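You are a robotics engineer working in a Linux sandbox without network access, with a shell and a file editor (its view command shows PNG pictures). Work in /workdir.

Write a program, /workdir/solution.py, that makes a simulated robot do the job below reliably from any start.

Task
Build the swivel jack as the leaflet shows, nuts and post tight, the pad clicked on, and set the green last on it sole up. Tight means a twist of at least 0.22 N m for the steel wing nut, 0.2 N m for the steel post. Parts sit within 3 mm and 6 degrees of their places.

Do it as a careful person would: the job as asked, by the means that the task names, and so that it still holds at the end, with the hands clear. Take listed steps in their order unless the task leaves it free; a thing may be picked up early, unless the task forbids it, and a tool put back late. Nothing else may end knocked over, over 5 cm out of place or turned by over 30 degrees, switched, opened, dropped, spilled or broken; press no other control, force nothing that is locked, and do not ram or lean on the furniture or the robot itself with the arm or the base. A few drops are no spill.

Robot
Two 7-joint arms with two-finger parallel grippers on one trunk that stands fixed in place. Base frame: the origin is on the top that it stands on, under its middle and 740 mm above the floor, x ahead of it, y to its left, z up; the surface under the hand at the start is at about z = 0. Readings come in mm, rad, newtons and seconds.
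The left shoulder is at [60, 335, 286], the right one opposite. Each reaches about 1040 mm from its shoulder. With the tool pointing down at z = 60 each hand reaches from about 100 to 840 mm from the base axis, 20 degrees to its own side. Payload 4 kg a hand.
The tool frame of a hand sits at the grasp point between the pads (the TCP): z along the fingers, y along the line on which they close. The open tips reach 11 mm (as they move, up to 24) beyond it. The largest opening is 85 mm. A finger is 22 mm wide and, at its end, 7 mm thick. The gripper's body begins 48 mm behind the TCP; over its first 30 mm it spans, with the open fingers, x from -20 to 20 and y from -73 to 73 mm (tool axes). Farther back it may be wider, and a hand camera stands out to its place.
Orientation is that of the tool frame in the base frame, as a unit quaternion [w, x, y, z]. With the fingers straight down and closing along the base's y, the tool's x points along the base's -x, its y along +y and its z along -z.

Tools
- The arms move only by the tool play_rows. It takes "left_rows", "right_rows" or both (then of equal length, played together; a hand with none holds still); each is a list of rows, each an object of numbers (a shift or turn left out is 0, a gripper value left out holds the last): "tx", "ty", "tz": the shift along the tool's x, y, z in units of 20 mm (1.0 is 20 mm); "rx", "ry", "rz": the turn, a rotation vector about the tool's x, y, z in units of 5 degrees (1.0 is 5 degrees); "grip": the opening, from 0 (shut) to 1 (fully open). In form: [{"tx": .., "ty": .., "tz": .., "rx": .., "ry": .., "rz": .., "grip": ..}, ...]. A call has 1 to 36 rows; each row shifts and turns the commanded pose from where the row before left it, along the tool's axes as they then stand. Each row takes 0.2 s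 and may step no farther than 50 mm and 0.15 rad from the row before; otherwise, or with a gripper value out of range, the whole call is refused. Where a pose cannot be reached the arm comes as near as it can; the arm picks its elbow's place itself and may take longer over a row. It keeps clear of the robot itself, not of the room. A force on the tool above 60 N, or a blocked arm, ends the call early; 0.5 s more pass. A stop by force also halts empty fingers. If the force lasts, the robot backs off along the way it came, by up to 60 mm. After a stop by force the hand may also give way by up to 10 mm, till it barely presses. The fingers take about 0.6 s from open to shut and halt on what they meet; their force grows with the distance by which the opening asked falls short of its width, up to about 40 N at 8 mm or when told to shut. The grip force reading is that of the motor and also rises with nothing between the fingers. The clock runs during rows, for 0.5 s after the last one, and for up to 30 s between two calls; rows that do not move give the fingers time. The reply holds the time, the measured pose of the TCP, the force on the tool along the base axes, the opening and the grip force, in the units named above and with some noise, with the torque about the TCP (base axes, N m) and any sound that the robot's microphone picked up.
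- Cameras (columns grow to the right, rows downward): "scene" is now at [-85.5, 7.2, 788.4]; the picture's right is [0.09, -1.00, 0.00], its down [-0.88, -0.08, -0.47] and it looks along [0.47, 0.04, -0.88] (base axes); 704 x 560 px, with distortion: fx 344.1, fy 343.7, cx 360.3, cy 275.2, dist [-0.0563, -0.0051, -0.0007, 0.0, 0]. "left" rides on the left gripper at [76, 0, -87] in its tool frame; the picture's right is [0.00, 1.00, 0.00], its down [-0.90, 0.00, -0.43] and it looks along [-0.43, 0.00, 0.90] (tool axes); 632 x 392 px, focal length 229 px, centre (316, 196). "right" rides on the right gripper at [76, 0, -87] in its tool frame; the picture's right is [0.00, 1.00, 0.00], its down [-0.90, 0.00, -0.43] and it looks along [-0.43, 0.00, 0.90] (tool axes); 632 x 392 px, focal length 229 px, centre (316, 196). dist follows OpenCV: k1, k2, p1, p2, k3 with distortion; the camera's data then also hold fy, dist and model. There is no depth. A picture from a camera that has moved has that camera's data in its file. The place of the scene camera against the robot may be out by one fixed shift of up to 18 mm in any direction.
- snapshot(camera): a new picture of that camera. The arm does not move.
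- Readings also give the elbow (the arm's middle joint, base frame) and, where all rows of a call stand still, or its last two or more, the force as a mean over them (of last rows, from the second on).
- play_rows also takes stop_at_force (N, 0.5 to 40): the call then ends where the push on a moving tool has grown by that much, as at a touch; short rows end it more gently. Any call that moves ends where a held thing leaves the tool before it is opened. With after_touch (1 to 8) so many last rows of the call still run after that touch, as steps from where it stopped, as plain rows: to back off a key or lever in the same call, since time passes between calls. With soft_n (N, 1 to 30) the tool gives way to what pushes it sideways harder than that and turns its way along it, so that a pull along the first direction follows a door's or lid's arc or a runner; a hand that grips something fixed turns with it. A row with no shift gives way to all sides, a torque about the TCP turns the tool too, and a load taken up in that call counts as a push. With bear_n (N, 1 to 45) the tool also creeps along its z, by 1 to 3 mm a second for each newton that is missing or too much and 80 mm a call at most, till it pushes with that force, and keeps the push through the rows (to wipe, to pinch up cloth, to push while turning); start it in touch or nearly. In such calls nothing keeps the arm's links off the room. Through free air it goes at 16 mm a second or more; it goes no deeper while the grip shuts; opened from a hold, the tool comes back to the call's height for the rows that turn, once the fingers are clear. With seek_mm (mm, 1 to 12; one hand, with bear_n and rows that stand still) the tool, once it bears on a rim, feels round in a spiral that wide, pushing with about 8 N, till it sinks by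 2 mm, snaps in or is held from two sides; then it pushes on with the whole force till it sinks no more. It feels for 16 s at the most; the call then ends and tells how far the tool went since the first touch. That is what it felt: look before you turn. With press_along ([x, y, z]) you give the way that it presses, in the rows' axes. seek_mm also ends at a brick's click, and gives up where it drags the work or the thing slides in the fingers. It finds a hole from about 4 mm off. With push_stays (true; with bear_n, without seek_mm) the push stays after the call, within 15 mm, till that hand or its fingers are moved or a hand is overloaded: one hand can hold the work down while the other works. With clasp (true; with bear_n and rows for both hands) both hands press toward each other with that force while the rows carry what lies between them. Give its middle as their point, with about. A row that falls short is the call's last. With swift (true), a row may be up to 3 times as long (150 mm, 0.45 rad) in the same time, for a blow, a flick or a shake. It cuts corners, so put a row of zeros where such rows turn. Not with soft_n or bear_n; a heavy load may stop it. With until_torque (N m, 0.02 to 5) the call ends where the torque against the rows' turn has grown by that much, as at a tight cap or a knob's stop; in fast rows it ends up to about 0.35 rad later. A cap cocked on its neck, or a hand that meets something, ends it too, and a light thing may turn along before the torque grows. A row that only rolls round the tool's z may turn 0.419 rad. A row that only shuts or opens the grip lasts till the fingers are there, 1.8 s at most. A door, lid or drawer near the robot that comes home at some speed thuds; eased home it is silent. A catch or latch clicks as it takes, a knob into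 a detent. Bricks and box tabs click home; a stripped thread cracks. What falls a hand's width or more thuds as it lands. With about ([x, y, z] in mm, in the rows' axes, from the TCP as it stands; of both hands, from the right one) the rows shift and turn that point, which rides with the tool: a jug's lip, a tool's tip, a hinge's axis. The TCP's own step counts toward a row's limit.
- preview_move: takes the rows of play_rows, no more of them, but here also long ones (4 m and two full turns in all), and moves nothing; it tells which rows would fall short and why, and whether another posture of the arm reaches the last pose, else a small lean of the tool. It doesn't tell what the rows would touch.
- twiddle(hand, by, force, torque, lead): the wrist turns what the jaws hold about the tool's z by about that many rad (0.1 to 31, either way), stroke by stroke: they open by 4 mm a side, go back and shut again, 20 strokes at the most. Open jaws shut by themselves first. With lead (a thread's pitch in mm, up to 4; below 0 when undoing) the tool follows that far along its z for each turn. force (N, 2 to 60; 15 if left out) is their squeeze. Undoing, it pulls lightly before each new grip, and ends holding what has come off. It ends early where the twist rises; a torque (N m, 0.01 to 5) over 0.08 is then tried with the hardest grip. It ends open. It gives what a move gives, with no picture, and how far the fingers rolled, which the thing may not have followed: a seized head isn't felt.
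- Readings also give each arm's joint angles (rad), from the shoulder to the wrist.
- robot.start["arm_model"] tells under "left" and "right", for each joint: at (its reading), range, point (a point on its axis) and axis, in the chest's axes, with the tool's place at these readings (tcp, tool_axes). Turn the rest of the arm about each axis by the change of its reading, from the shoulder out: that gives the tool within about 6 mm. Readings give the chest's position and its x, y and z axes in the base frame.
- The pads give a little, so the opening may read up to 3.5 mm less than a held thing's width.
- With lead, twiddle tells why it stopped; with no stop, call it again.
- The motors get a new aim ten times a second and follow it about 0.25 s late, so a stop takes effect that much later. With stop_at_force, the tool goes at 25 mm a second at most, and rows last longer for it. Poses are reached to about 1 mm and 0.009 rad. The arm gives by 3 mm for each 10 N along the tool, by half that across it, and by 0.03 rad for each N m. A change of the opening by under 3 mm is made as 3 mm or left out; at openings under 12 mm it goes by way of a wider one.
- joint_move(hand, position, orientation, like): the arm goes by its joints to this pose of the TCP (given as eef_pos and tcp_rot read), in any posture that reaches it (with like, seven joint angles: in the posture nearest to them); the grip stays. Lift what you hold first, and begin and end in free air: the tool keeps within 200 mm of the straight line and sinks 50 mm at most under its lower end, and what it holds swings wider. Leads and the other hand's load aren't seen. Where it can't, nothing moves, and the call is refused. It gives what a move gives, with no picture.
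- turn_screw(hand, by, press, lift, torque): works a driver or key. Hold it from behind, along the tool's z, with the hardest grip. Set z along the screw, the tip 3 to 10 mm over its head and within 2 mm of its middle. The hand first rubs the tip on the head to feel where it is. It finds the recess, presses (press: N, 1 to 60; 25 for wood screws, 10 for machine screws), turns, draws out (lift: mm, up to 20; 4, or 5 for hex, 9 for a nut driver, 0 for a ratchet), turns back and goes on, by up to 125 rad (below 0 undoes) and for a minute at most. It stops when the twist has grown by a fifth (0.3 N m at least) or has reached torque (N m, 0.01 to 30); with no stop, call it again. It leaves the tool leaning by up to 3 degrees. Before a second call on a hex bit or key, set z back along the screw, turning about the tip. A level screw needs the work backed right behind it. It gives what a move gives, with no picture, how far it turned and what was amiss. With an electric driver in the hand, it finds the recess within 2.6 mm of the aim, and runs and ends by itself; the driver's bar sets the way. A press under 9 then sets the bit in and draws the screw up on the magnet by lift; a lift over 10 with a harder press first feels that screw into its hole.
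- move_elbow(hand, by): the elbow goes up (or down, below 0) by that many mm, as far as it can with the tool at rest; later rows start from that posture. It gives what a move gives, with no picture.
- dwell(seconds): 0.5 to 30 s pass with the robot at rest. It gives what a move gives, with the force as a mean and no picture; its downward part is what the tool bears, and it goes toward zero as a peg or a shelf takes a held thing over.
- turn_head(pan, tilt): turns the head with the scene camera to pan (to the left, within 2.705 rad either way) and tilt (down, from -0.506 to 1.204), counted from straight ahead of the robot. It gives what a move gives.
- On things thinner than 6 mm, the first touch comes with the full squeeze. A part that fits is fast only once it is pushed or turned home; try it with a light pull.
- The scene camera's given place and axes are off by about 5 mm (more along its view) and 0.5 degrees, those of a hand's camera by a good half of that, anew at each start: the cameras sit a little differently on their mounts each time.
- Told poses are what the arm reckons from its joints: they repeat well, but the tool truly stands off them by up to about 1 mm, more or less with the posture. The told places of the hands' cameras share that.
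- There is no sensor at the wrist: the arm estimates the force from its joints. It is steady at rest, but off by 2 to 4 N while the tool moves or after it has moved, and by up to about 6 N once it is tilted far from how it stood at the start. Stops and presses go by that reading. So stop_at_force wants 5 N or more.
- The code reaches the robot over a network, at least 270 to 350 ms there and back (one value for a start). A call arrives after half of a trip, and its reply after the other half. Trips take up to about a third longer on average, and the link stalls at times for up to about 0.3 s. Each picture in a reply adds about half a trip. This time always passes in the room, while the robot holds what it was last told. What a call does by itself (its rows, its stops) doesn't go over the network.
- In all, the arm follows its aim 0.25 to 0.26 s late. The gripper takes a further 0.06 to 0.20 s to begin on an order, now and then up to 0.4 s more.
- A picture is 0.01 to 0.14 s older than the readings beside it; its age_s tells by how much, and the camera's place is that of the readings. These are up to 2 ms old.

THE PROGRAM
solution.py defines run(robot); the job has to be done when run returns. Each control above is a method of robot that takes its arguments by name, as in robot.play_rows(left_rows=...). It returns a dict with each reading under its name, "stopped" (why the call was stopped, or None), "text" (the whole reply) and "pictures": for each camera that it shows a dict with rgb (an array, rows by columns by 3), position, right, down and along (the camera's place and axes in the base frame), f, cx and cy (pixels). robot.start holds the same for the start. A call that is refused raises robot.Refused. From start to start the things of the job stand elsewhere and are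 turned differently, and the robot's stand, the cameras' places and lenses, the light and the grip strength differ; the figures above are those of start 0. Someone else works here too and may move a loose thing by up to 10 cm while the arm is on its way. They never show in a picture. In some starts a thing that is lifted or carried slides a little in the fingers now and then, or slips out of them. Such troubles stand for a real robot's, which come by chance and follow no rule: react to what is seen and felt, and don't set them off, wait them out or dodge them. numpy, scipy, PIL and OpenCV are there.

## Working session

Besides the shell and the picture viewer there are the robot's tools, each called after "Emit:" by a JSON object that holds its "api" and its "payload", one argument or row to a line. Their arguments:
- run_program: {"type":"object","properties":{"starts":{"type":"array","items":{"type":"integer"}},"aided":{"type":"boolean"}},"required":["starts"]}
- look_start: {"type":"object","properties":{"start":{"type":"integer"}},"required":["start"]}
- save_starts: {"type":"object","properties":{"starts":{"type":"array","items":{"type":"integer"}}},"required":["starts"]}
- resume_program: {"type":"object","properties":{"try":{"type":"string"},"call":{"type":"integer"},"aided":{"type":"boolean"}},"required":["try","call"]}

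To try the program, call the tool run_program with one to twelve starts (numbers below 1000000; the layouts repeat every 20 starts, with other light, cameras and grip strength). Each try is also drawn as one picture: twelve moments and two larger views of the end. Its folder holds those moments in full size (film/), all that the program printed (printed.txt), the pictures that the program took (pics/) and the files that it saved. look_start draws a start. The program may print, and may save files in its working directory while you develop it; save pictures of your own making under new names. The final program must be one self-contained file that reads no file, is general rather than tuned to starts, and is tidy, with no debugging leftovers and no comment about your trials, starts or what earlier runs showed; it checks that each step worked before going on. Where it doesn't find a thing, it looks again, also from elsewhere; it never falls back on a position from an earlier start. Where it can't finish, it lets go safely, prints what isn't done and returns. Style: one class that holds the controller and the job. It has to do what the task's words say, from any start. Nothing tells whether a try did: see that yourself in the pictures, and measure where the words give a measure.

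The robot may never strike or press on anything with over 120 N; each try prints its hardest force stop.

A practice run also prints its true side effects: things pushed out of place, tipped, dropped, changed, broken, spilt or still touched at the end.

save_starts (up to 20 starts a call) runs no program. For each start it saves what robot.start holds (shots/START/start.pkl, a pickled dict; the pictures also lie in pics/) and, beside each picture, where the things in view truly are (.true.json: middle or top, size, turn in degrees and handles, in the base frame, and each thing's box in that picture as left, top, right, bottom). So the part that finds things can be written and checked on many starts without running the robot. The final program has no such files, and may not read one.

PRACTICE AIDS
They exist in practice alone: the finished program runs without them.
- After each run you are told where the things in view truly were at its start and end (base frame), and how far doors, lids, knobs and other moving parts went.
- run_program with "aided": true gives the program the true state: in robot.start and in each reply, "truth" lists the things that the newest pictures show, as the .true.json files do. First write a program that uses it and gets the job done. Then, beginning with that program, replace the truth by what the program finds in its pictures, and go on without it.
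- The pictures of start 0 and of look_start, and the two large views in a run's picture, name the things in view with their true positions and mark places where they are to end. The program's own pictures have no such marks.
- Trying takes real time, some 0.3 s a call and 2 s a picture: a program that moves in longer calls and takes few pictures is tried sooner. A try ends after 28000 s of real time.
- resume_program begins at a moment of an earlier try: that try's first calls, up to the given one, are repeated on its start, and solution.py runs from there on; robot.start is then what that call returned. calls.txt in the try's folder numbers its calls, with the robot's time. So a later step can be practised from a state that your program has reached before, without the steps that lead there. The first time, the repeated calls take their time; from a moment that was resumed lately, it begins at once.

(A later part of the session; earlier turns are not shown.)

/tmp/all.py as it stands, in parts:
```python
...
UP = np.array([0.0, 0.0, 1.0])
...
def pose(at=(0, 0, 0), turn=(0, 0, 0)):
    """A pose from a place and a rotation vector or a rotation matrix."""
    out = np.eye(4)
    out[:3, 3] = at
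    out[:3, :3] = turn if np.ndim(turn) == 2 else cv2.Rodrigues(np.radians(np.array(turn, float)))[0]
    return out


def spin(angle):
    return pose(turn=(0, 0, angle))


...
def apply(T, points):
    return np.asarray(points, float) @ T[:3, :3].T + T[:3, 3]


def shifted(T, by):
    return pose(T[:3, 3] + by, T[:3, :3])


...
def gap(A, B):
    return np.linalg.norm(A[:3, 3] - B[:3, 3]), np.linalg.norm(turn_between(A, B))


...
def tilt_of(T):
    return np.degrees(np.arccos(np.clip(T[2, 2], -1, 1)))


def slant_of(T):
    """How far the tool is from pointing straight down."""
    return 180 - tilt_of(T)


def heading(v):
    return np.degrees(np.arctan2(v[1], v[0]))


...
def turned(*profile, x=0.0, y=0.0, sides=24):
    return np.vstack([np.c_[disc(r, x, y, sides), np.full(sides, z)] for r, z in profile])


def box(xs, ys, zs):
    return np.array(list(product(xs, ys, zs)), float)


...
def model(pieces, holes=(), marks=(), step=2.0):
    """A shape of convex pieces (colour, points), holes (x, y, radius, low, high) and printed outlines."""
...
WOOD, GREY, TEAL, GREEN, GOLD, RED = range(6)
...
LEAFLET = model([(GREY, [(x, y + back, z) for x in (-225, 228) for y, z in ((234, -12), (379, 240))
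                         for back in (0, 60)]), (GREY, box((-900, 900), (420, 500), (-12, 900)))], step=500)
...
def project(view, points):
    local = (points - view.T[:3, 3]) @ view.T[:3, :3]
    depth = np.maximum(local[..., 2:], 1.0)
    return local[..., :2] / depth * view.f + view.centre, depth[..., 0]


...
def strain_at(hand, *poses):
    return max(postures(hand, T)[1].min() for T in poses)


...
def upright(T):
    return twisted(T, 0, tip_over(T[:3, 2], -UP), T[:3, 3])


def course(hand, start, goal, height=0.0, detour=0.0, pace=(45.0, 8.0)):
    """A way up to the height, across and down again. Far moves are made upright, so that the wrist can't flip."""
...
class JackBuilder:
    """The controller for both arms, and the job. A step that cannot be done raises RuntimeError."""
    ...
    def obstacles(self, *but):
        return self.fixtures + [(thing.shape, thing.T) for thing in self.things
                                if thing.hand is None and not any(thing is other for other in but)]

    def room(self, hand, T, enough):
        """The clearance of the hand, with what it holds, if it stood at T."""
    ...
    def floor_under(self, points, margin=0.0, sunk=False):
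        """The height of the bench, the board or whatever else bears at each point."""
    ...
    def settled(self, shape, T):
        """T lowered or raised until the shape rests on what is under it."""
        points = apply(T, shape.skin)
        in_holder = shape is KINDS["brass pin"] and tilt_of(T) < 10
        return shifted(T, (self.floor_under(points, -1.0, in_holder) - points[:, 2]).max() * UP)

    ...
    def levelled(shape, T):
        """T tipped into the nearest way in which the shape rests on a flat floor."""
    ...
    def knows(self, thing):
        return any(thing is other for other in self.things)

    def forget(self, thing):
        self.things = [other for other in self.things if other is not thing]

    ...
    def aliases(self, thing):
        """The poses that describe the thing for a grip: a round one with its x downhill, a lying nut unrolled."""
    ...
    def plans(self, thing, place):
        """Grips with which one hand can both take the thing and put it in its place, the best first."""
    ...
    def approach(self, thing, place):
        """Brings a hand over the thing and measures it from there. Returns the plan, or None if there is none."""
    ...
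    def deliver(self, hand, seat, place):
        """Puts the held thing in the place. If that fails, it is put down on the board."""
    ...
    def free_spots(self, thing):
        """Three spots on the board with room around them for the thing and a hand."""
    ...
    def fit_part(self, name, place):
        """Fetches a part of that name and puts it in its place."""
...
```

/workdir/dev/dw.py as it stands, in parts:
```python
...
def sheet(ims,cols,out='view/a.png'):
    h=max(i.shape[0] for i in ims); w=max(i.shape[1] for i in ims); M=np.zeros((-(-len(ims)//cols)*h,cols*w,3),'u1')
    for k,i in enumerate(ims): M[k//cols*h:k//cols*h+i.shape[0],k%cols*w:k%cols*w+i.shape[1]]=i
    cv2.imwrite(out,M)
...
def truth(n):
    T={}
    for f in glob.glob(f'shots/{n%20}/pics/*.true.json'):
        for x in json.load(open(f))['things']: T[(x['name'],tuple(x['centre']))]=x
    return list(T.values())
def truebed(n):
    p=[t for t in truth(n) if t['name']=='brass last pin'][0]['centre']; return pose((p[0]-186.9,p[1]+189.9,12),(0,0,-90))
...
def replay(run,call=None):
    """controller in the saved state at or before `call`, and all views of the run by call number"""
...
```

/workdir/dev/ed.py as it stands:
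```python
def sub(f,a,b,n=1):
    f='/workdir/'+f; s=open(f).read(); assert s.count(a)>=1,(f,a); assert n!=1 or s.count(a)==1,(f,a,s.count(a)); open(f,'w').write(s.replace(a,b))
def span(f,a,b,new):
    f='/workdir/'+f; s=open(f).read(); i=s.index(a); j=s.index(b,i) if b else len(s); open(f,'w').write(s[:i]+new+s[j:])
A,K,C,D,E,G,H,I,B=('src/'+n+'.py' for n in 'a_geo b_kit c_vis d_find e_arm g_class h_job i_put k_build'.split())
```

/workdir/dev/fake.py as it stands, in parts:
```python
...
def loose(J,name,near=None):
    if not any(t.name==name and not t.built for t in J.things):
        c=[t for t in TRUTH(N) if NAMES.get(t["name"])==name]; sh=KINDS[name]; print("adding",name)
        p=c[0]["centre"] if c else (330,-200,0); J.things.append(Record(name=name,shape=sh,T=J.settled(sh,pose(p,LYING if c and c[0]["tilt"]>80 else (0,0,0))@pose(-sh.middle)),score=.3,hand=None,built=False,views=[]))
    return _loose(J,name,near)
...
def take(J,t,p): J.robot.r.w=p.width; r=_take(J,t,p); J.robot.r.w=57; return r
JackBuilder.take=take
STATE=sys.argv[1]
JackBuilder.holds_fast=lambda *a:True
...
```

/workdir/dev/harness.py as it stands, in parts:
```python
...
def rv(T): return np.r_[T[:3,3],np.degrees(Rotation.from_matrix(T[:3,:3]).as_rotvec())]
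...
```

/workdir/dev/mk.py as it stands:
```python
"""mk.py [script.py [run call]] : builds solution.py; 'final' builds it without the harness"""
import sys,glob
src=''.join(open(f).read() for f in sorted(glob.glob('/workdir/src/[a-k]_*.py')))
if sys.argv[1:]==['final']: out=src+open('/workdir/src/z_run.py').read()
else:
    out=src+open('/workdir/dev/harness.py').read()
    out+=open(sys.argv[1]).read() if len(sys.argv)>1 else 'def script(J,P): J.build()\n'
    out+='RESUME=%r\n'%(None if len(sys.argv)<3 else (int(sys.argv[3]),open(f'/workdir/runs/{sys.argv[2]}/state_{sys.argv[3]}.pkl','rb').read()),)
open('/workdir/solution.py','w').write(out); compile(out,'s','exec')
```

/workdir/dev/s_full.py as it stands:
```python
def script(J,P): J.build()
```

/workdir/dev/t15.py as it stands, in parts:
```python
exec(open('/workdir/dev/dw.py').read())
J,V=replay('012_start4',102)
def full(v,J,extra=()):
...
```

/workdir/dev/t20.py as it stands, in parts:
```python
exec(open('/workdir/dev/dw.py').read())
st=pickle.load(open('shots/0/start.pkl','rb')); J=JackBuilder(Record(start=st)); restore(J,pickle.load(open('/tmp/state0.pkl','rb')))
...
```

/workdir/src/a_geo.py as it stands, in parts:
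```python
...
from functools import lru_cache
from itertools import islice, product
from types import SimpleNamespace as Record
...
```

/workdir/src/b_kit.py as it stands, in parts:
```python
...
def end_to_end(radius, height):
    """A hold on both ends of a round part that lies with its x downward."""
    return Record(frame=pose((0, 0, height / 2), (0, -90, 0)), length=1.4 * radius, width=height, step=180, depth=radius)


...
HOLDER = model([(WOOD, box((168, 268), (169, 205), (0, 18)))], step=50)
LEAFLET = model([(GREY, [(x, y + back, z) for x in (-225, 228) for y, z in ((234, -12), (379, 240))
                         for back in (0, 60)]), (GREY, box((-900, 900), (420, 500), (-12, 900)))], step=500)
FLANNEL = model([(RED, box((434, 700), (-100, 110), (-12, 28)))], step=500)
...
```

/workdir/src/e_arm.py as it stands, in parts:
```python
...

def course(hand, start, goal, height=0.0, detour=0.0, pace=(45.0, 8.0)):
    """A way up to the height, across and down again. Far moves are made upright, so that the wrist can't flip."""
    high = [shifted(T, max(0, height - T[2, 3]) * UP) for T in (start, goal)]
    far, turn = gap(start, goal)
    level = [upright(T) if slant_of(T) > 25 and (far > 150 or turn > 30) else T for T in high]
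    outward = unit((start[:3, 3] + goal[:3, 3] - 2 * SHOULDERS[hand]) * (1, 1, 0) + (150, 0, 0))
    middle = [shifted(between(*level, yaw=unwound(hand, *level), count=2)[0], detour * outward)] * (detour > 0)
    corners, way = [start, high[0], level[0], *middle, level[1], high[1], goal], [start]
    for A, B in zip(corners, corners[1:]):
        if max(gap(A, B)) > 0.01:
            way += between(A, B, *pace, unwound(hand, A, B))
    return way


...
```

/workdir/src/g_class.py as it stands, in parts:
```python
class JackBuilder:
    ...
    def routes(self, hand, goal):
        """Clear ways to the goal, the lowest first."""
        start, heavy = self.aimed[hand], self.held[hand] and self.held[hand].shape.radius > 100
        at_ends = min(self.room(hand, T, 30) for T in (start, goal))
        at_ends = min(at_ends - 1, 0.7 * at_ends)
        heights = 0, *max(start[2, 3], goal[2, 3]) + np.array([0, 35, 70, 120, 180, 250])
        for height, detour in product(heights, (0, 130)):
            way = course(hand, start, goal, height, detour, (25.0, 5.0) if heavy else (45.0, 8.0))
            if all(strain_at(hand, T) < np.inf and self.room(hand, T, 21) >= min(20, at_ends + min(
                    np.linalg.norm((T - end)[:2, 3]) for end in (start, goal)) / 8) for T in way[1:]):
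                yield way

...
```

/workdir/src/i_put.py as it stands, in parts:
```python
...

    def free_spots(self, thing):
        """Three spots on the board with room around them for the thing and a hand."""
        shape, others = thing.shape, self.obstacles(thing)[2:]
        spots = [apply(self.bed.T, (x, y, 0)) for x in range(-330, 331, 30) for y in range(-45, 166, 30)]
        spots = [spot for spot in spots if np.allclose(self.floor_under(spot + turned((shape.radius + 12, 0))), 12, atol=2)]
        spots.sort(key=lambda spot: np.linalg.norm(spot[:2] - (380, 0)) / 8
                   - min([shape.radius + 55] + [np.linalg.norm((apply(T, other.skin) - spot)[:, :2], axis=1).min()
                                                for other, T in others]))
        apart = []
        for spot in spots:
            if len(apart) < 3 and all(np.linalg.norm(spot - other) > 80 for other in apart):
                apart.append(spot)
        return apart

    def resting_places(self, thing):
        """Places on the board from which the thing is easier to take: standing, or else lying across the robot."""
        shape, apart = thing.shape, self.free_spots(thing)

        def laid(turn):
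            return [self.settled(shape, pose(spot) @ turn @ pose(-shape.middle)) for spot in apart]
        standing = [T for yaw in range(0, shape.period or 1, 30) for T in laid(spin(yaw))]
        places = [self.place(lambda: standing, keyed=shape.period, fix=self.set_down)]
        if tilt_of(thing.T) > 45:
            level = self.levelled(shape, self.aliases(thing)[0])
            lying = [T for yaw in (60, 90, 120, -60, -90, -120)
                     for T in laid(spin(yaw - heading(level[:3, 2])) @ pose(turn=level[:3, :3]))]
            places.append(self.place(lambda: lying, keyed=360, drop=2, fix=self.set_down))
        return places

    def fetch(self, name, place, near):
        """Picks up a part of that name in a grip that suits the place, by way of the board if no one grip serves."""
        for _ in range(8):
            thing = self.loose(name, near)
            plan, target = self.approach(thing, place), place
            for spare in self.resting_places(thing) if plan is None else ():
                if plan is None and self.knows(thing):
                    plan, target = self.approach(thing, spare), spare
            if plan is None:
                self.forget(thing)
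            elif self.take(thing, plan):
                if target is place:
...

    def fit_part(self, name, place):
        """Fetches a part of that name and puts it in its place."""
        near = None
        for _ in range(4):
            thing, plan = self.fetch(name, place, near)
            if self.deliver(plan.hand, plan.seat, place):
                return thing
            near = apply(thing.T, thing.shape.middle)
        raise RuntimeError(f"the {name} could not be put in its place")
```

```bash
cd /workdir && python3 - <<'EOF'
s=open('dev/fake.py').read()
s=s.replace("STATE=sys.argv[1]","""_go=JackBuilder.go
def go(J,hand,goal,then=(),opening=None):
    r=_go(J,hand,goal,then,opening)
    if not r and os.environ.get('DBG'):
        a=J.aimed[hand]; print('NO ROUTE',hand,rv(a),rv(goal),'ends',J.room(hand,a,30),J.room(hand,goal,30),strain_at(hand,goal))
        for h in (0,max(a[2,3],goal[2,3])+70,max(a[2,3],goal[2,3])+180):
            print('  ',round(h),[(round(float(strain_at(hand,T)),1),round(J.room(hand,T,21))) for T in course(hand,a,goal,h,0)])
    return r
JackBuilder.go=go
STATE=sys.argv[1]""")
open('dev/fake.py','w').write(s)
EOF
python3 dev/mk.py dev/s_full.py; DBG=1 python3 dev/fake.py /tmp/state_N.pkl 2 2>&1 | cut -c1-700 | head -30
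```

```text
    shun right [300.9 156.9 193.  127.3 127.3  -0. ] -> None 
    shun right [300.9 156.9 193.  127.3 127.3  -0. ] -> None 
    shun right [300.9 156.9 193.  127.3 127.3  -0. ] -> None 
    put_down right -> None 
IndexError: list index out of range
end 360 cpu 16.523932972
layout 2
missing ['brass pin', 'sleeve']
adding brass pin
adding sleeve
NO ROUTE right [415.  271.4 200.  -90.    0.    0. ] [300.9 156.9 263.  127.3 127.3  -0. ] ends 30 30 0.0
   0 [(0.0, 21), (0.0, 21), (0.0, 21), (0.0, 21), (0.0, 21), (0.1, 21), (0.0, 21), (0.0, 21), (0.0, 21), (0.2, 21), (0.7, 21), (1.2, 21), (inf, 21), (inf, 21), (1.5, 21), (1.2, 21), (1.1, 21), (0.9, 21), (0.8, 21), (0.6, 18), (0.5, 19), (0.4, 21), (0.2, 21), (0.1, 21), (0.0, 21)]
   333 [(0.0, 21), (0.0, 21), (0.0, 21), (0.0, 21), (0.0, 21), (0.0, 21), (0.2, 21), (0.0, 21), (0.0, 21), (0.0, 21), (0.0, 21), (0.5, 21), (1.0, 21), (1.6, 21), (inf, 21), (inf, 21), (inf, 21), (inf, 21), (inf, 21), (inf, 21), (inf, 21), (2.4, 21), (1.8, 21), (1.5, 21), (1.2, 21), (0.9, 21), (0.7, 21), (0.5, 21), (0.2, 21), (0.0, 21)]
   443 [(0.0, 21), (0.0, 21), (0.0, 21), (0.0, 21), (0.0, 21), (0.0, 21), (0.0, 21), (0.0, 21), (0.2, 21), (0.0, 21), (0.0, 21), (0.0, 21), (0.4, 21), (0.9, 21), (1.4, 21), (inf, 21), (inf, 21), (inf, 21), (inf, 21), (inf, 21), (inf, 21), (inf, 21), (inf, 21), (inf, 21), (inf, 21), (inf, 21), (inf, 21), (inf, 21), (inf, 21), (inf, 21), (inf, 21), (1.8, 21), (0.8, 21), (0.3, 21), (0.0, 21)]
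NO ROUTE right [415.  271.4 200.  -90.    0.    0. ] [300.9 156.9 263.  127.3 127.3  -0. ] ends 30 30 0.0
   0 [(0.0, 21), (0.0, 21), (0.0, 21), (0.0, 21), (0.0, 21), (0.1, 21), (0.0, 21), (0.0, 21), (0.0, 21), (0.2, 21), (0.7, 21), (1.2, 21), (inf, 21), (inf, 21), (1.5, 21), (1.2, 21), (1.1, 21), (0.9, 21), (0.8, 21), (0.6, 18), (0.5, 19), (0.4, 21), (0.2, 21), (0.1, 21), (0.0, 21)]
   333 [(0.0, 21), (0.0, 21), (0.0, 21), (0.0, 21), (0.0, 21), (0.0, 21), (0.2, 21), (0.0, 21), (0.0, 21), (0.0, 21), (0.0, 21), (0.5, 21), (1.0, 21), (1.6, 21), (inf, 21), (inf, 21), (inf, 21), (inf, 21), (inf, 21), (inf, 21), (inf, 21), (2.4, 21), (1.8, 21), (1.5, 21), (1.2, 21), (0.9, 21), (0.7, 21), (0.5, 21), (0.2, 21), (0.0, 21)]
   443 [(0.0, 21), (0.0, 21), (0.0, 21), (0.0, 21), (0.0, 21), (0.0, 21), (0.0, 21), (0.0, 21), (0.2, 21), (0.0, 21), (0.0, 21), (0.0, 21), (0.4, 21), (0.9, 21), (1.4, 21), (inf, 21), (inf, 21), (inf, 21), (inf, 21), (inf, 21), (inf, 21), (inf, 21), (inf, 21), (inf, 21), (inf, 21), (inf, 21), (inf, 21), (inf, 21), (inf, 21), (inf, 21), (inf, 21), (1.8, 21), (0.8, 21), (0.3, 21), (0.0, 21)]
NO ROUTE right [415.  271.4 200.  -90.    0.    0. ] [300.9 156.9 263.  127.3 127.3  -0. ] ends 30 30 0.0
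   0 [(0.0, 21), (0.0, 21), (0.0, 21), (0.0, 21), (0.0, 21), (0.1, 21), (0.0, 21), (0.0, 21), (0.0, 21), (0.2, 21), (0.7, 21), (1.2, 21), (inf, 21), (inf, 21), (1.5, 21), (1.2, 21), (1.1, 21), (0.9, 21), (0.8, 21), (0.6, 18), (0.5, 19), (0.4, 21), (0.2, 21), (0.1, 21), (0.0, 21)]
   333 [(0.0, 21), (0.0, 21), (0.0, 21), (0.0, 21), (0.0, 21), (0.0, 21), (0.2, 21), (0.0, 21), (0.0, 21), (0.0, 21), (0.0, 21), (0.5, 21), (1.0, 21), (1.6, 21), (inf, 21), (inf, 21), (inf, 21), (inf, 21), (inf, 21), (inf, 21), (inf, 21), (2.4, 21), (1.8, 21), (1.5, 21), (1.2, 21), (0.9, 21), (0.7, 21), (0.5, 21), (0.2, 21), (0.0, 21)]
   443 [(0.0, 21), (0.0, 21), (0.0, 21), (0.0, 21), (0.0, 21), (0.0, 21), (0.0, 21), (0.0, 21), (0.2, 21), (0.0, 21), (0.0, 21), (0.0, 21), (0.4, 21), (0.9, 21), (1.4, 21), (inf, 21), (inf, 21), (inf, 21), (inf, 21), (inf, 21), (inf, 21), (inf, 21), (inf, 21), (inf, 21), (inf, 21), (inf, 21), (inf, 21), (inf, 21), (inf, 21), (inf, 21), (inf, 21), (1.8, 21), (0.8, 21), (0.3, 21), (0.0, 21)]
t(self.grips(thing, place), HANDS):
                                        ~~~~~~~^^^^^^^^^^^^^^^^^^^^^^^^^^^^^^^^^
  File "/workdir/solution.py", line 1102, in grips
    shape, seat = thing.shape, place.seats()[0]
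                               ~~~~~~~~~~~~~^^^
IndexError: list index out of range
```

```bash
cd /workdir && python3 - <<'EOF'
exec(open('/workdir/dev/ed.py').read())
sub(E,'''def course(hand, start, goal, height=0.0, detour=0.0, pace=(45.0, 8.0)):
    """A way up to the height, across and down again. Far moves are made upright, so that the wrist can't flip."""
    high = [shifted(T, max(0, height - T[2, 3]) * UP) for T in (start, goal)]
    far, turn = gap(start, goal)
    level = [upright(T) if slant_of(T) > 25 and (far > 150 or turn > 30) else T for T in high]
''','''def course(hand, start, goal, height=0.0, detour=0.0, pace=(45.0, 8.0), erect=True):
    """A way up to the height, across and down again. Far moves are best made erect, so that the wrist can't flip."""
    high = [shifted(T, max(0, height - T[2, 3]) * UP) for T in (start, goal)]
    far, turn = gap(start, goal)
    level = [upright(T) if erect and slant_of(T) > 25 and (far > 150 or turn > 30) else T for T in high]
''')
sub(G,'''        for height, detour in product(heights, (0, 130)):
            way = course(hand, start, goal, height, detour, (25.0, 5.0) if heavy else (45.0, 8.0))
''','''        for erect, height, detour in product((True, False), heights, (0, 130)):
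            way = course(hand, start, goal, height, detour, (25.0, 5.0) if heavy else (45.0, 8.0), erect)
''')
EOF
python3 dev/mk.py dev/s_full.py; DBG=1 python3 dev/fake.py /tmp/state_N.pkl 2 11 2>&1 | cut -c1-500 | head -30; grep -A12 "approach <last" /tmp/fk/log11.txt | cut -c1-200 | head -30
```

```text
end 365 cpu 15.592208096
end 374 cpu 32.524257418
layout 2
missing ['brass pin', 'sleeve']
adding brass pin
adding sleeve
layout 11
missing ['sleeve']
adding sleeve
    approach <last [475.7 529.5  12.    0.   -0.    1.9] s0.17> . -> <plan left c9.9 at[426.3 527.9 116.1] lean12 slant12 open63.5> 
#349 t493 c0  left_rows=14 stop_at_force=9 p[426.3, 527.9, 116.1] F[0.0, 0.0, 0.0] M[0.0, 0.0, 0.0] w63.5 g0.1 q[-0.6, 0.6, -1.2, 1.6, 0.6, 1.3, 2.5] 
#350 t494 c0  left_rows=1 p[426.3, 527.9, 116.1] F[0.0, 0.0, 0.0] M[0.0, 0.0, 0.0] w45.5 g0.1 q[-0.6, 0.6, -1.2, 1.6, 0.6, 1.3, 2.5] 
#351 t495 c0  left_rows=3 p[426.3, 527.9, 156.1] F[0.0, 0.0, 0.0] M[0.0, 0.0, 0.0] w45.5 g0.1 q[-0.6, 0.6, -1.2, 1.6, 0.6, 1.3, 2.5] 
    take <last [475.7 529.5  12.    0.   -0.    1.9] s0.17> <plan left c9.9 at[426.3 527.9 116.1] lean12 slant12 open63.5> -> True 
#353 t503 c0  left_rows=35 p[415.6, 461.9, 200.0] F[0.0, 0.0, 0.0] M[0.0, 0.0, 0.0] w45.5 g0.1 q[-0.6, 0.6, -1.2, 1.6, 0.6, 1.3, 2.5] 
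#354 c0 pic61
#356 t511 c0  right_rows=36 p[423.7, 247.0, 204.7] F[0.0, 0.0, 0.0] M[0.0, 0.0, 0.0] w85.0 g0.0 q[-0.4, 0.5, -1.0, 1.4, 0.4, 1.4, 2.5] 
#357 t512 c0  right_rows=2 p[425.0, 291.8, 200.0] F[0.0, 0.0, 0.0] M[0.0, 0.0, 0.0] w85.0 g0.0 q[-0.4, 0.5, -1.0, 1.4, 0.4, 1.4, 2.5] 
#358 c0 pic62
#359 t516 c0  right_rows=16 stop_at_force=10 p[425.0, 371.8, 200.0] F[0.0, 0.0, 0.0] M[0.0, 0.0, 0.0] w85.0 g0.0 q[-0.4, 0.5, -1.0, 1.4, 0.4, 1.4, 2.5] 
#360 t517 c0  right_rows=1 p[425.0, 371.8, 200.0] F[0.0, 0.0, 0.0] M[0.0, 0.0, 0.0] w57 g0.0 q[-0.4, 0.5, -1.0, 1.4, 0.4, 1.4, 2.5] 
#361 t518 c0  left_rows=1 p[415.6, 461.9, 200.0] F[0.0, 0.0, 0.0] M[0.0, 0.0, 0.0] w85.0 g0.1 q[-0.6, 0.6, -1.2, 1.6, 0.6, 1.3, 2.5] 
```

```bash
cd /workdir && python3 - <<'EOF'
exec(open('/workdir/dev/ed.py').read())
span(I,'    def free_spots(self, thing):','    def fit_part(self','''    def free_spots(self, thing):
        """A few spots on the board with room around them for the thing and a hand, and last its own."""
        shape, others, apart = thing.shape, self.obstacles(thing)[2:], []
        spots = [apply(self.bed.T, (x, y, 0)) for x in range(-330, 331, 30) for y in range(-45, 166, 30)]
        spots = [(min(np.linalg.norm((apply(T, other.skin) - spot)[:, :2], axis=1).min() for other, T in others), spot)
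                 for spot in spots if np.allclose(self.floor_under(spot + turned((shape.radius + 12, 0))), 12, atol=2)]
        spots.sort(key=lambda pair: np.linalg.norm(pair[1][:2] - (380, 0)) / 12 - min(pair[0], shape.radius + 55))
        for room, spot in spots:
            if len(apart) < 4 and room > shape.radius + 12 and all(np.linalg.norm(spot - other) > 80 for other in apart):
                apart.append(spot)
        return [*apart, apply(thing.T, shape.middle)]

    def leading_to(self, place, thing, poses):
        """Those of the poses from which the thing could be taken to the place with little trouble."""
        actual, rated = thing.T, []
        for T in poses:
            thing.T = T
            rated += [(plan.cost, T) for plan in islice(self.plans(thing, place), 1)]
        thing.T = actual
        return [T for cost, T in rated if cost < min(cost for cost, _ in rated) + 1.5]

    def resting_places(self, thing, place):
        """Places on the board from which the thing is easier to take: standing, or else lying another way."""
        shape, spots = thing.shape, self.free_spots(thing)

        def laid(turns):
            return [self.settled(shape, pose(spot) @ turn @ pose(-shape.middle)) for turn in turns for spot in spots]
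        if thing.name != "index pin":
            standing = self.leading_to(place, thing, laid(map(spin, range(0, shape.period or 1, 30))))
            if standing:
                place = self.place(lambda: standing, keyed=shape.period, fix=self.set_down)
                yield place
        if tilt_of(thing.T) > 45:
            level = self.levelled(shape, self.aliases(thing)[0])
            lying = self.leading_to(place, thing, laid(spin(yaw - heading(level[:3, 2])) @ pose(turn=level[:3, :3])
                                                       for yaw in range(0, 360, 45)))
            if lying:
                yield self.place(lambda: lying, keyed=360, drop=2, fix=self.set_down)

    def fetch(self, name, place, near):
        """Picks up a part of that name in a grip that suits the place, by way of the board if no one grip serves."""
        for _ in range(8):
            thing = self.loose(name, near)
            for target in chain([place], self.resting_places(thing, place)):
                plan = self.approach(thing, target)
                if plan or not self.knows(thing):
                    break
            if plan is None:
                self.forget(thing)
            elif self.take(thing, plan):
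                if target is place:
                    return thing, plan
                self.deliver(plan.hand, plan.seat, target)
            near = apply(thing.T, thing.shape.middle)
        raise RuntimeError(f"the {name} could not be picked up")

''')
sub(A,'import islice, product','import chain, islice, product')
EOF
python3 dev/mk.py dev/s_full.py; (DBG=1 python3 dev/fake.py /tmp/state_N.pkl 1 5 4 2>&1 | cut -c1-300 | head -40); for n in 1 5 4; do echo; grep -E "approach <(wing|sleeve|index pin).*plan|approach <sleeve" /tmp/fk/log$n.txt | cut -c1-170 | head -14; done
```

```text
end 363 cpu 24.944072446
end 353 cpu 47.345533516
    raise RuntimeError(f"the {name} could not be picked up")
RuntimeError: the sleeve could not be picked up
end 251 cpu 217.017328822
layout 1
missing ['saddle', 'pad']
adding saddle
adding pad
layout 5
missing []
adding wing nut
layout 4
missing ['sleeve']
adding sleeve
adding sleeve
adding sleeve
adding sleeve
adding sleeve
adding sleeve
adding sleeve
adding sleeve
orkdir/solution.py", line 1485, in fit_part
    thing, plan = self.fetch(name, place, near)
                  ~~~~~~~~~~^^^^^^^^^^^^^^^^^^^
  File "/workdir/solution.py", line 1479, in fetch
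    raise RuntimeError(f"the {name} could not be picked up")
RuntimeError: the sleeve could not be picked up


    approach <wing nut [309.2   8.   20.3  90.   -0.7  -0.7] s0.46> . -> <plan left c5.1 at[308.8 -17.1  36.5] lean50 slant40 open56> 
    approach <wing nut [309.   -2.4  11.5   0.    0.  -30. ] s0.46> . -> <plan right c2.5 at[309.   -2.4  47.3] lean0 slant0 open56> 
    approach <wing nut [ 282.9 -157.4   20.2   88.2   20.9   20.9] s0.40> . -> <plan right c1.1 at[ 290.7 -173.1   34.8] lean90 slant0 open56> 
    approach <wing nut [ 288.8 -108.8   20.7   84.9   35.2   35.2] s0.40> . -> <plan right c4.8 at[ 306.5 -126.5   36.5] lean50 slant40 open56> 
    approach <wing nut [326.1 -26.1  11.4   0.   -0.   30. ] s0.40> . -> <plan right c2.3 at[326.1 -26.1  47.2] lean0 slant0 open56> 
    approach <index pin [ 360.7 -139.1   21.    23.    87.8  -23. ] s0.34> . -> <plan right c7.4 at[ 407.7 -172.3   43. ] lean43 slant49 open36> 
    approach <sleeve [404.1 -22.6  12.    0.   -0.    0.8] s0.36> . -> <plan right c0.3 at[404.1 -22.6  55.1] lean0 slant0 open40> 

    approach <wing nut [200.5 -68.8  20.3  29.3 110.6 110.6] s0.45> . -> <plan left c4.6 at[215.1 -43.2  34.3] lean36 slant54 open56> 
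    approach <wing nut [355.8 -16.2  11.5   0.   -0.  150. ] s0.45> . -> <plan right c1.6 at[355.8 -16.2  47.3] lean0 slant0 open56> 
    approach <wing nut [121.7  22.   19.    0.   90.    0. ] s0.30> . -> <plan right c4.7 at[148.3  22.   24.3] lean43 slant47 open56> 
    approach <wing nut [ 236.1 -106.5   11.5    0.     0.    30. ] s0.30> . -> <plan right c1.7 at[ 236.2 -106.5   47.4] lean0 slant0 open56> 
    approach <index pin [ 439.    61.3   21.1  103.3   38.9 -103.3] s0.14> . -> <plan left c4.0 at[393.8  21.6  36.2] lean36 slant54 open36> 
    approach <sleeve [407.   80.2  12.    0.   -0.   -3.2] s0.40> . -> <plan right c1.3 at[404.4  82.8  49.3] lean24 slant24 open40> 

    approach <wing nut [272.1 -96.6  20.2  -4.1 112.8 108. ] s0.42> . -> <plan left c5.1 at[278.5 -72.3  36.5] lean50 slant40 open56> 
    approach <wing nut [274.8 -86.6  11.5   0.    0.  120. ] s0.42> . -> <plan right c1.7 at[274.8 -86.6  47.3] lean0 slant0 open56> 
    approach <wing nut [234.6 -21.2  20.2  79.2 -43.4 -15.3] s0.29> . -> <plan left c4.7 at[219.  -40.8  36.5] lean50 slant40 open56> 
    approach <wing nut [ 207.  -167.    11.5    0.    -0.   -60. ] s0.29> . -> <plan left c1.6 at[ 207.  -167.    47.3] lean0 slant0 open56> 
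    approach <index pin [ 458.9 -145.7   16.    24.4   87.6  -24.4] s0.26> . -> <plan right c0.8 at[ 499.1 -169.9   37.3] lean90 slant0 open36> 
    approach <index pin [218.6 -88.6  21.5  35.2  84.9 -35.2] s0.26> . -> <plan right c4.3 at[ 261.1 -131.1   36.2] lean36 slant54 open36> 
    approach <sleeve [501.  -80.   11.1   0.   90.    0. ] s0.30> . -> None 
    approach <sleeve [501.  -80.   11.1   0.   90.    0. ] s0.30> . -> None 
    approach <sleeve [501.  -80.   11.1   0.   90.    0. ] s0.30> . -> None 
    approach <sleeve [501.  -80.   11.1   0.   90.    0. ] s0.30> . -> None 
    approach <sleeve [501.  -80.   11.1   0.   90.    0. ] s0.30> . -> None 
    approach <sleeve [501.  -80.   11.1   0.   90.    0. ] s0.30> . -> None 
    approach <sleeve [501.  -80.   11.1   0.   90.    0. ] s0.30> . -> None 
    approach <sleeve [501.  -80.   11.1   0.   90.    0. ] s0.30> . -> None 
```

```bash
cd /workdir && python3 - <<'EOF'
exec(open('/workdir/dev/dw.py').read())
for n in (3,4):
  print(n,truebed(n)[:3,3],[ (t['centre'],t['tilt'],t.get('turn'),t['size']) for t in truth(n) if 'sleeve' in t['name']])
print([(n,[t['centre'] for t in truth(n) if 'sleeve' in t['name']],[t['tilt'] for t in truth(n) if 'sleeve' in t['name']]) for n in range(20)])
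J,V=replay('012_start4')
P=np.array([530,-80,11.]); vs=near(list(V.values()),P,4,600)
ims=[]
for v in vs:
    px,_=project(v,P); S=3; M=np.array([[S,0,250-S*px[0]],[0,S,250-S*px[1]]]); im=cv2.warpAffine(v.rgb[:,:,::-1],M,(500,500),flags=cv2.INTER_CUBIC)
    for sh,T in J.fixtures:
        if sh is LEAFLET:
            c=apply(T,[(x,y,z) for x in (228,) for y,z in ((234,-12),(379,240))]+[(228,234+60,-12)])
            for a,b in ((0,1),(0,2)):
                pts=project(v,np.linspace(c[a],c[b],40))[0]
                for p in pts: cv2.circle(im,tuple((p*S+M[:,2]).astype(int)),1,(255,0,255),-1)
    ims.append(im)
sheet(ims,2)
EOF
```

```text
3 [301.1 112.9  12. ] [([472.0, -351.0, 10.0], 90, None, [22.0, 22.0, 58.0])]
4 [251.1 162.9  12. ] [([530.0, -80.0, 10.0], 90, None, [22.0, 22.0, 58.0])]
[(0, [[491.0, -234.0, 29.0]], [0]), (1, [[404.0, -23.0, 41.0]], [0]), (2, [[481.0, -36.0, 41.0]], [0]), (3, [[472.0, -351.0, 10.0]], [90]), (4, [[530.0, -80.0, 10.0]], [90]), (5, [[407.0, 80.0, 41.0]], [0]), (6, [[419.0, -166.0, 41.0]], [0]), (7, [[430.0, -115.0, 41.0]], [0]), (8, [[420.0, -290.0, 41.0]], [0]), (9, [[440.0, -82.0, 41.0]], [0]), (10, [[397.0, -90.0, 41.0]], [0]), (11, [[402.0, -6.0, 41.0]], [0]), (12, [[474.0, -239.0, 41.0]], [0]), (13, [[452.0, -244.0, 41.0]], [0]), (14, [[389.0, -100.0, 41.0]], [0]), (15, [[452.0, -277.0, 41.0]], [0]), (16, [[522.0, -271.0, 41.0]], [0]), (17, [[400.0, 83.0, 41.0]], [0]), (18, [[445.0, -196.0, 41.0]], [0]), (19, [[377.0, -55.0, 41.0]], [0])]
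```

View /workdir/view/a.png

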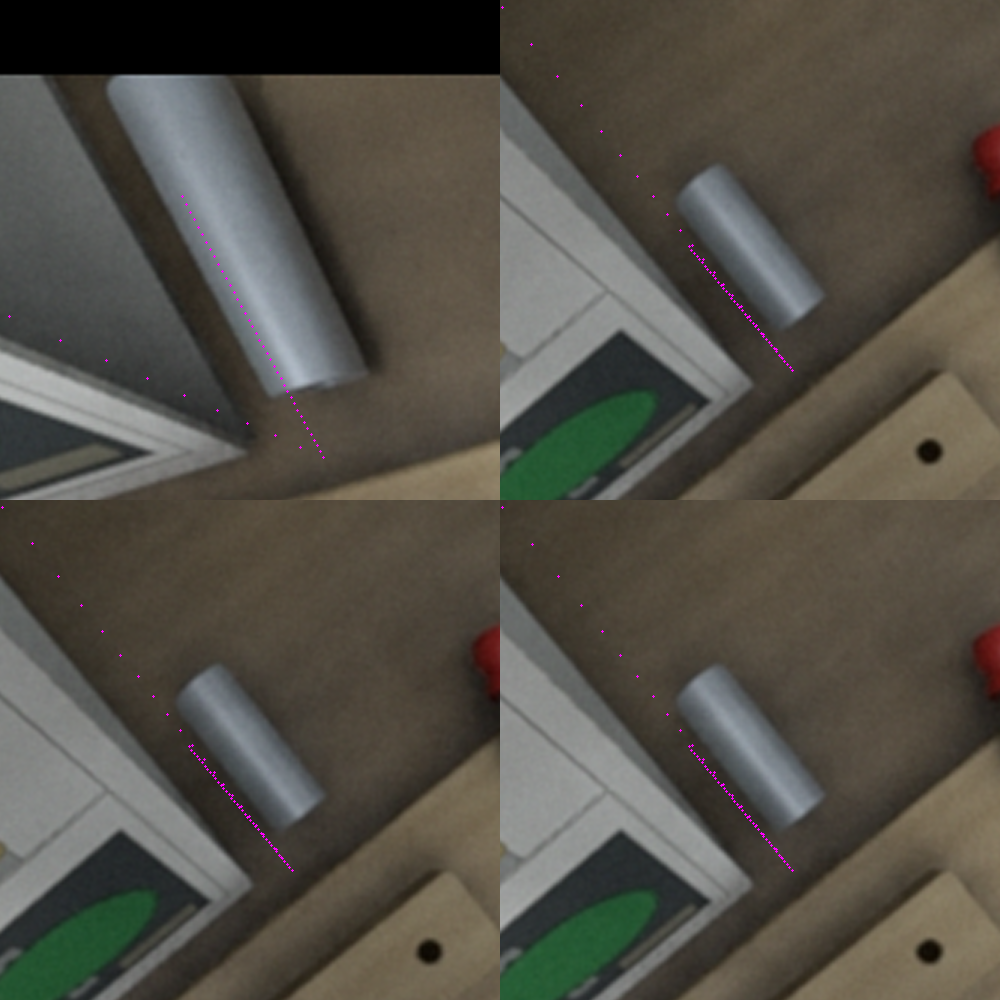

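```bash
cd /workdir && python3 - <<'EOF'
exec(open('/workdir/dev/ed.py').read())
sub(K,'''    return Record(frame=pose((0, 0, height / 2), (0, -90, 0)), length=1.4 * radius, width=height, step=180, depth=radius)
''','''    frame = pose((0, 0, height / 2), (0, -90, 0)) @ spin(90)
    return Record(frame=frame, length=1.4 * radius, width=height, step=180, depth=radius + 3)
''')
sub(K,'''LEAFLET = model([(GREY, [(x, y + back, z) for x in (-225, 228) for y, z in ((234, -12), (379, 240))
                         for back in (0, 60)]), (GREY, box((-900, 900), (420, 500), (-12, 900)))], step=500)''',
'''LEAFLET = model([(GREY, [(x, y, z) for x in (-225, 225) for y, z in ((234, -12), (379, 240), (420, 240), (420, -12))]),
                 (GREY, box((-900, 900), (420, 500), (-12, 900)))], step=500)''')
EOF
python3 dev/mk.py dev/s_full.py; (DBG=1 python3 dev/fake.py /tmp/state_N.pkl 4 3 7 8 2>&1 | cut -c1-300 | head -40); for n in 4 3 7 8; do echo; grep -E "approach <(wing|sleeve|index pin).*plan|approach <sleeve" /tmp/fk/log$n.txt | cut -c1-170 | head -14; done
```

```text
end 381 cpu 42.557266347
end 367 cpu 67.511575025
end 382 cpu 90.659761595
end 360 cpu 113.836739434
layout 4
missing ['sleeve']
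adding sleeve
layout 3
missing ['saddle']
adding saddle
layout 7
missing []
layout 8
missing ['sleeve']
adding sleeve

    approach <wing nut [272.1 -96.6  20.2  -4.1 112.8 108. ] s0.42> . -> <plan left c5.1 at[278.5 -72.3  36.5] lean50 slant40 open56> 
    approach <wing nut [274.8 -86.6  11.5   0.    0.  120. ] s0.42> . -> <plan right c1.7 at[274.8 -86.6  47.3] lean0 slant0 open56> 
    approach <wing nut [234.6 -21.2  20.2  79.2 -43.4 -15.3] s0.29> . -> <plan left c4.7 at[219.  -40.8  36.5] lean50 slant40 open56> 
    approach <wing nut [ 207.  -167.    11.5    0.    -0.   -60. ] s0.29> . -> <plan left c1.6 at[ 207.  -167.    47.3] lean0 slant0 open56> 
    approach <index pin [ 458.9 -145.7   16.    24.4   87.6  -24.4] s0.26> . -> <plan right c0.8 at[ 499.1 -169.9   37.3] lean90 slant0 open36> 
    approach <index pin [218.6 -88.6  21.5  35.2  84.9 -35.2] s0.26> . -> <plan right c4.3 at[ 261.1 -131.1   36.2] lean36 slant54 open36> 
    approach <sleeve [501.  -80.   11.1   0.   90.    0. ] s0.30> . -> None 
    approach <sleeve [501.  -80.   11.1   0.   90.    0. ] s0.30> . -> None 
    approach <sleeve [501.  -80.   11.1   0.   90.    0. ] s0.30> . -> <plan right c3.6 at[530.  -82.2  23.2] lean90 slant24 open76> 
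    approach <sleeve [ 445.9  223.    23.6  127.3   -0.  -127.3] s0.30> . -> <plan right c4.3 at[409.8 223.   38.5] lean50 slant40 open40> 

    approach <wing nut [ 227.9 -157.8   20.2   65.5   74.8   74.8] s0.43> . -> <plan left c4.7 at[ 252.7 -154.5   36.5] lean50 slant40 open56> 
    approach <wing nut [ 286.8 -186.7   11.4    0.    -0.    90. ] s0.43> . -> <plan left c1.8 at[ 286.8 -186.7   47.2] lean0 slant0 open56> 
    approach <wing nut [227.3 -87.7  20.2  89.3  12.7  12.7] s0.39> . -> <plan left c6.7 at[ 234.3 -111.8   36.5] lean50 slant40 open56> 
    approach <wing nut [ 286.8 -186.6   11.5    0.     0.    30. ] s0.39> . -> <plan left c1.7 at[ 286.8 -186.6   47.3] lean0 slant0 open56> 
    approach <index pin [ 517.9 -186.4   21.1  -64.5   72.2   64.5] s0.36> . -> <plan right c2.8 at[ 520.9 -160.6   33.7] lean90 slant0 open70> 
    approach <index pin [466.9  27.3  21.6 -69.3  69.3  69.3] s0.36> . -> <plan left c4.7 at[466.9  87.5  36.2] lean36 slant54 open36> 
    approach <sleeve [ 470.5 -379.5   11.1  -66.5   71.    66.5] s0.17> . -> <plan right c3.8 at[ 473.2 -337.6   24.1] lean36 slant54 open40> 

    approach <wing nut [258.5 -49.   20.2  91.9  14.2  43.3] s0.31> . -> <plan right c4.8 at[273.5 -69.2  36.5] lean50 slant40 open56> 
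    approach <wing nut [ 315.8 -126.2   11.4    0.     0.    30. ] s0.31> . -> <plan right c1.4 at[ 315.8 -126.2   47.3] lean0 slant0 open56> 
    approach <wing nut [ 165.9 -128.2    8.2   74.3  -78.2  -98.1] s0.25> . -> <plan left c1.0 at[ 149.6 -121.7   22.8] lean90 slant0 open56> 
    approach <wing nut [ 326.2 -126.2   20.7   69.3  -69.3  -69.3] s0.25> . -> <plan left c4.4 at[ 296.7 -126.2   34.3] lean36 slant54 open56> 
    approach <wing nut [ 315.7 -126.2   11.5    0.    -0.   -60. ] s0.25> . -> <plan left c1.2 at[ 315.7 -126.2   47.3] lean0 slant0 open56> 
    approach <index pin [408.3 -20.4  21.  -58.9  75.3  58.9] s0.39> . -> <plan left c4.7 at[422.2  35.1  37.6] lean43 slant47 open36> 
    approach <sleeve [ 429.3 -113.2   12.     0.     0.    -4.9] s0.20> . -> <plan left c1.3 at[ 432.5 -111.4   49.3] lean24 slant24 open40> 

    approach <wing nut [ 185.6 -161.9   20.3    5.  -125.  -125. ] s0.45> . -> <plan left c4.9 at[ 183.5 -135.4   35.6] lean43 slant47 open56> 
    approach <wing nut [ 356.  -127.4   11.5    0.     0.   120. ] s0.45> . -> <plan right c1.7 at[ 356.  -127.4   47.3] lean0 slant0 open56> 
    approach <wing nut [113.8  -6.3   8.2  80.7  47.4  47.4] s0.40> . -> <plan right c4.9 at[135.7 -18.5  24.5] lean50 slant40 open56> 
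    approach <wing nut [ 356.  -127.5   11.5    0.     0.    30. ] s0.40> . -> <plan right c1.3 at[ 356.  -127.5   47.3] lean0 slant0 open56> 
    approach <index pin [ 396.3   28.7   21.1  120.9   12.8 -120.9] s0.56> . -> <plan left c0.8 at[350.3  18.9  37.3] lean90 slant0 open36> 
    approach <index pin [ 434.4   70.9   21.6  100.8   41.8 -100.8] s0.56> . -> <plan left c4.0 at[391.9  28.4  36.2] lean36 slant54 open36> 
    approach <sleeve [ 420. -290.   12.    0.    0.    0.] s0.30> . -> <plan right c1.3 at[ 423.2 -291.9   49.3] lean24 slant24 open40> 
```

```bash
cd /workdir && python3 dev/mk.py dev/s_exp.py && (python3 dev/fake.py /tmp/state_N.pkl 2 5 2>&1 | cut -c1-300 | head -20)
```

```text
end 87 cpu 7.96032952
    untwist left -> True 
    untwist right -> True 
end 113 cpu 11.238974693
layout 2
missing ['brass pin', 'sleeve']
layout 5
missing []
```

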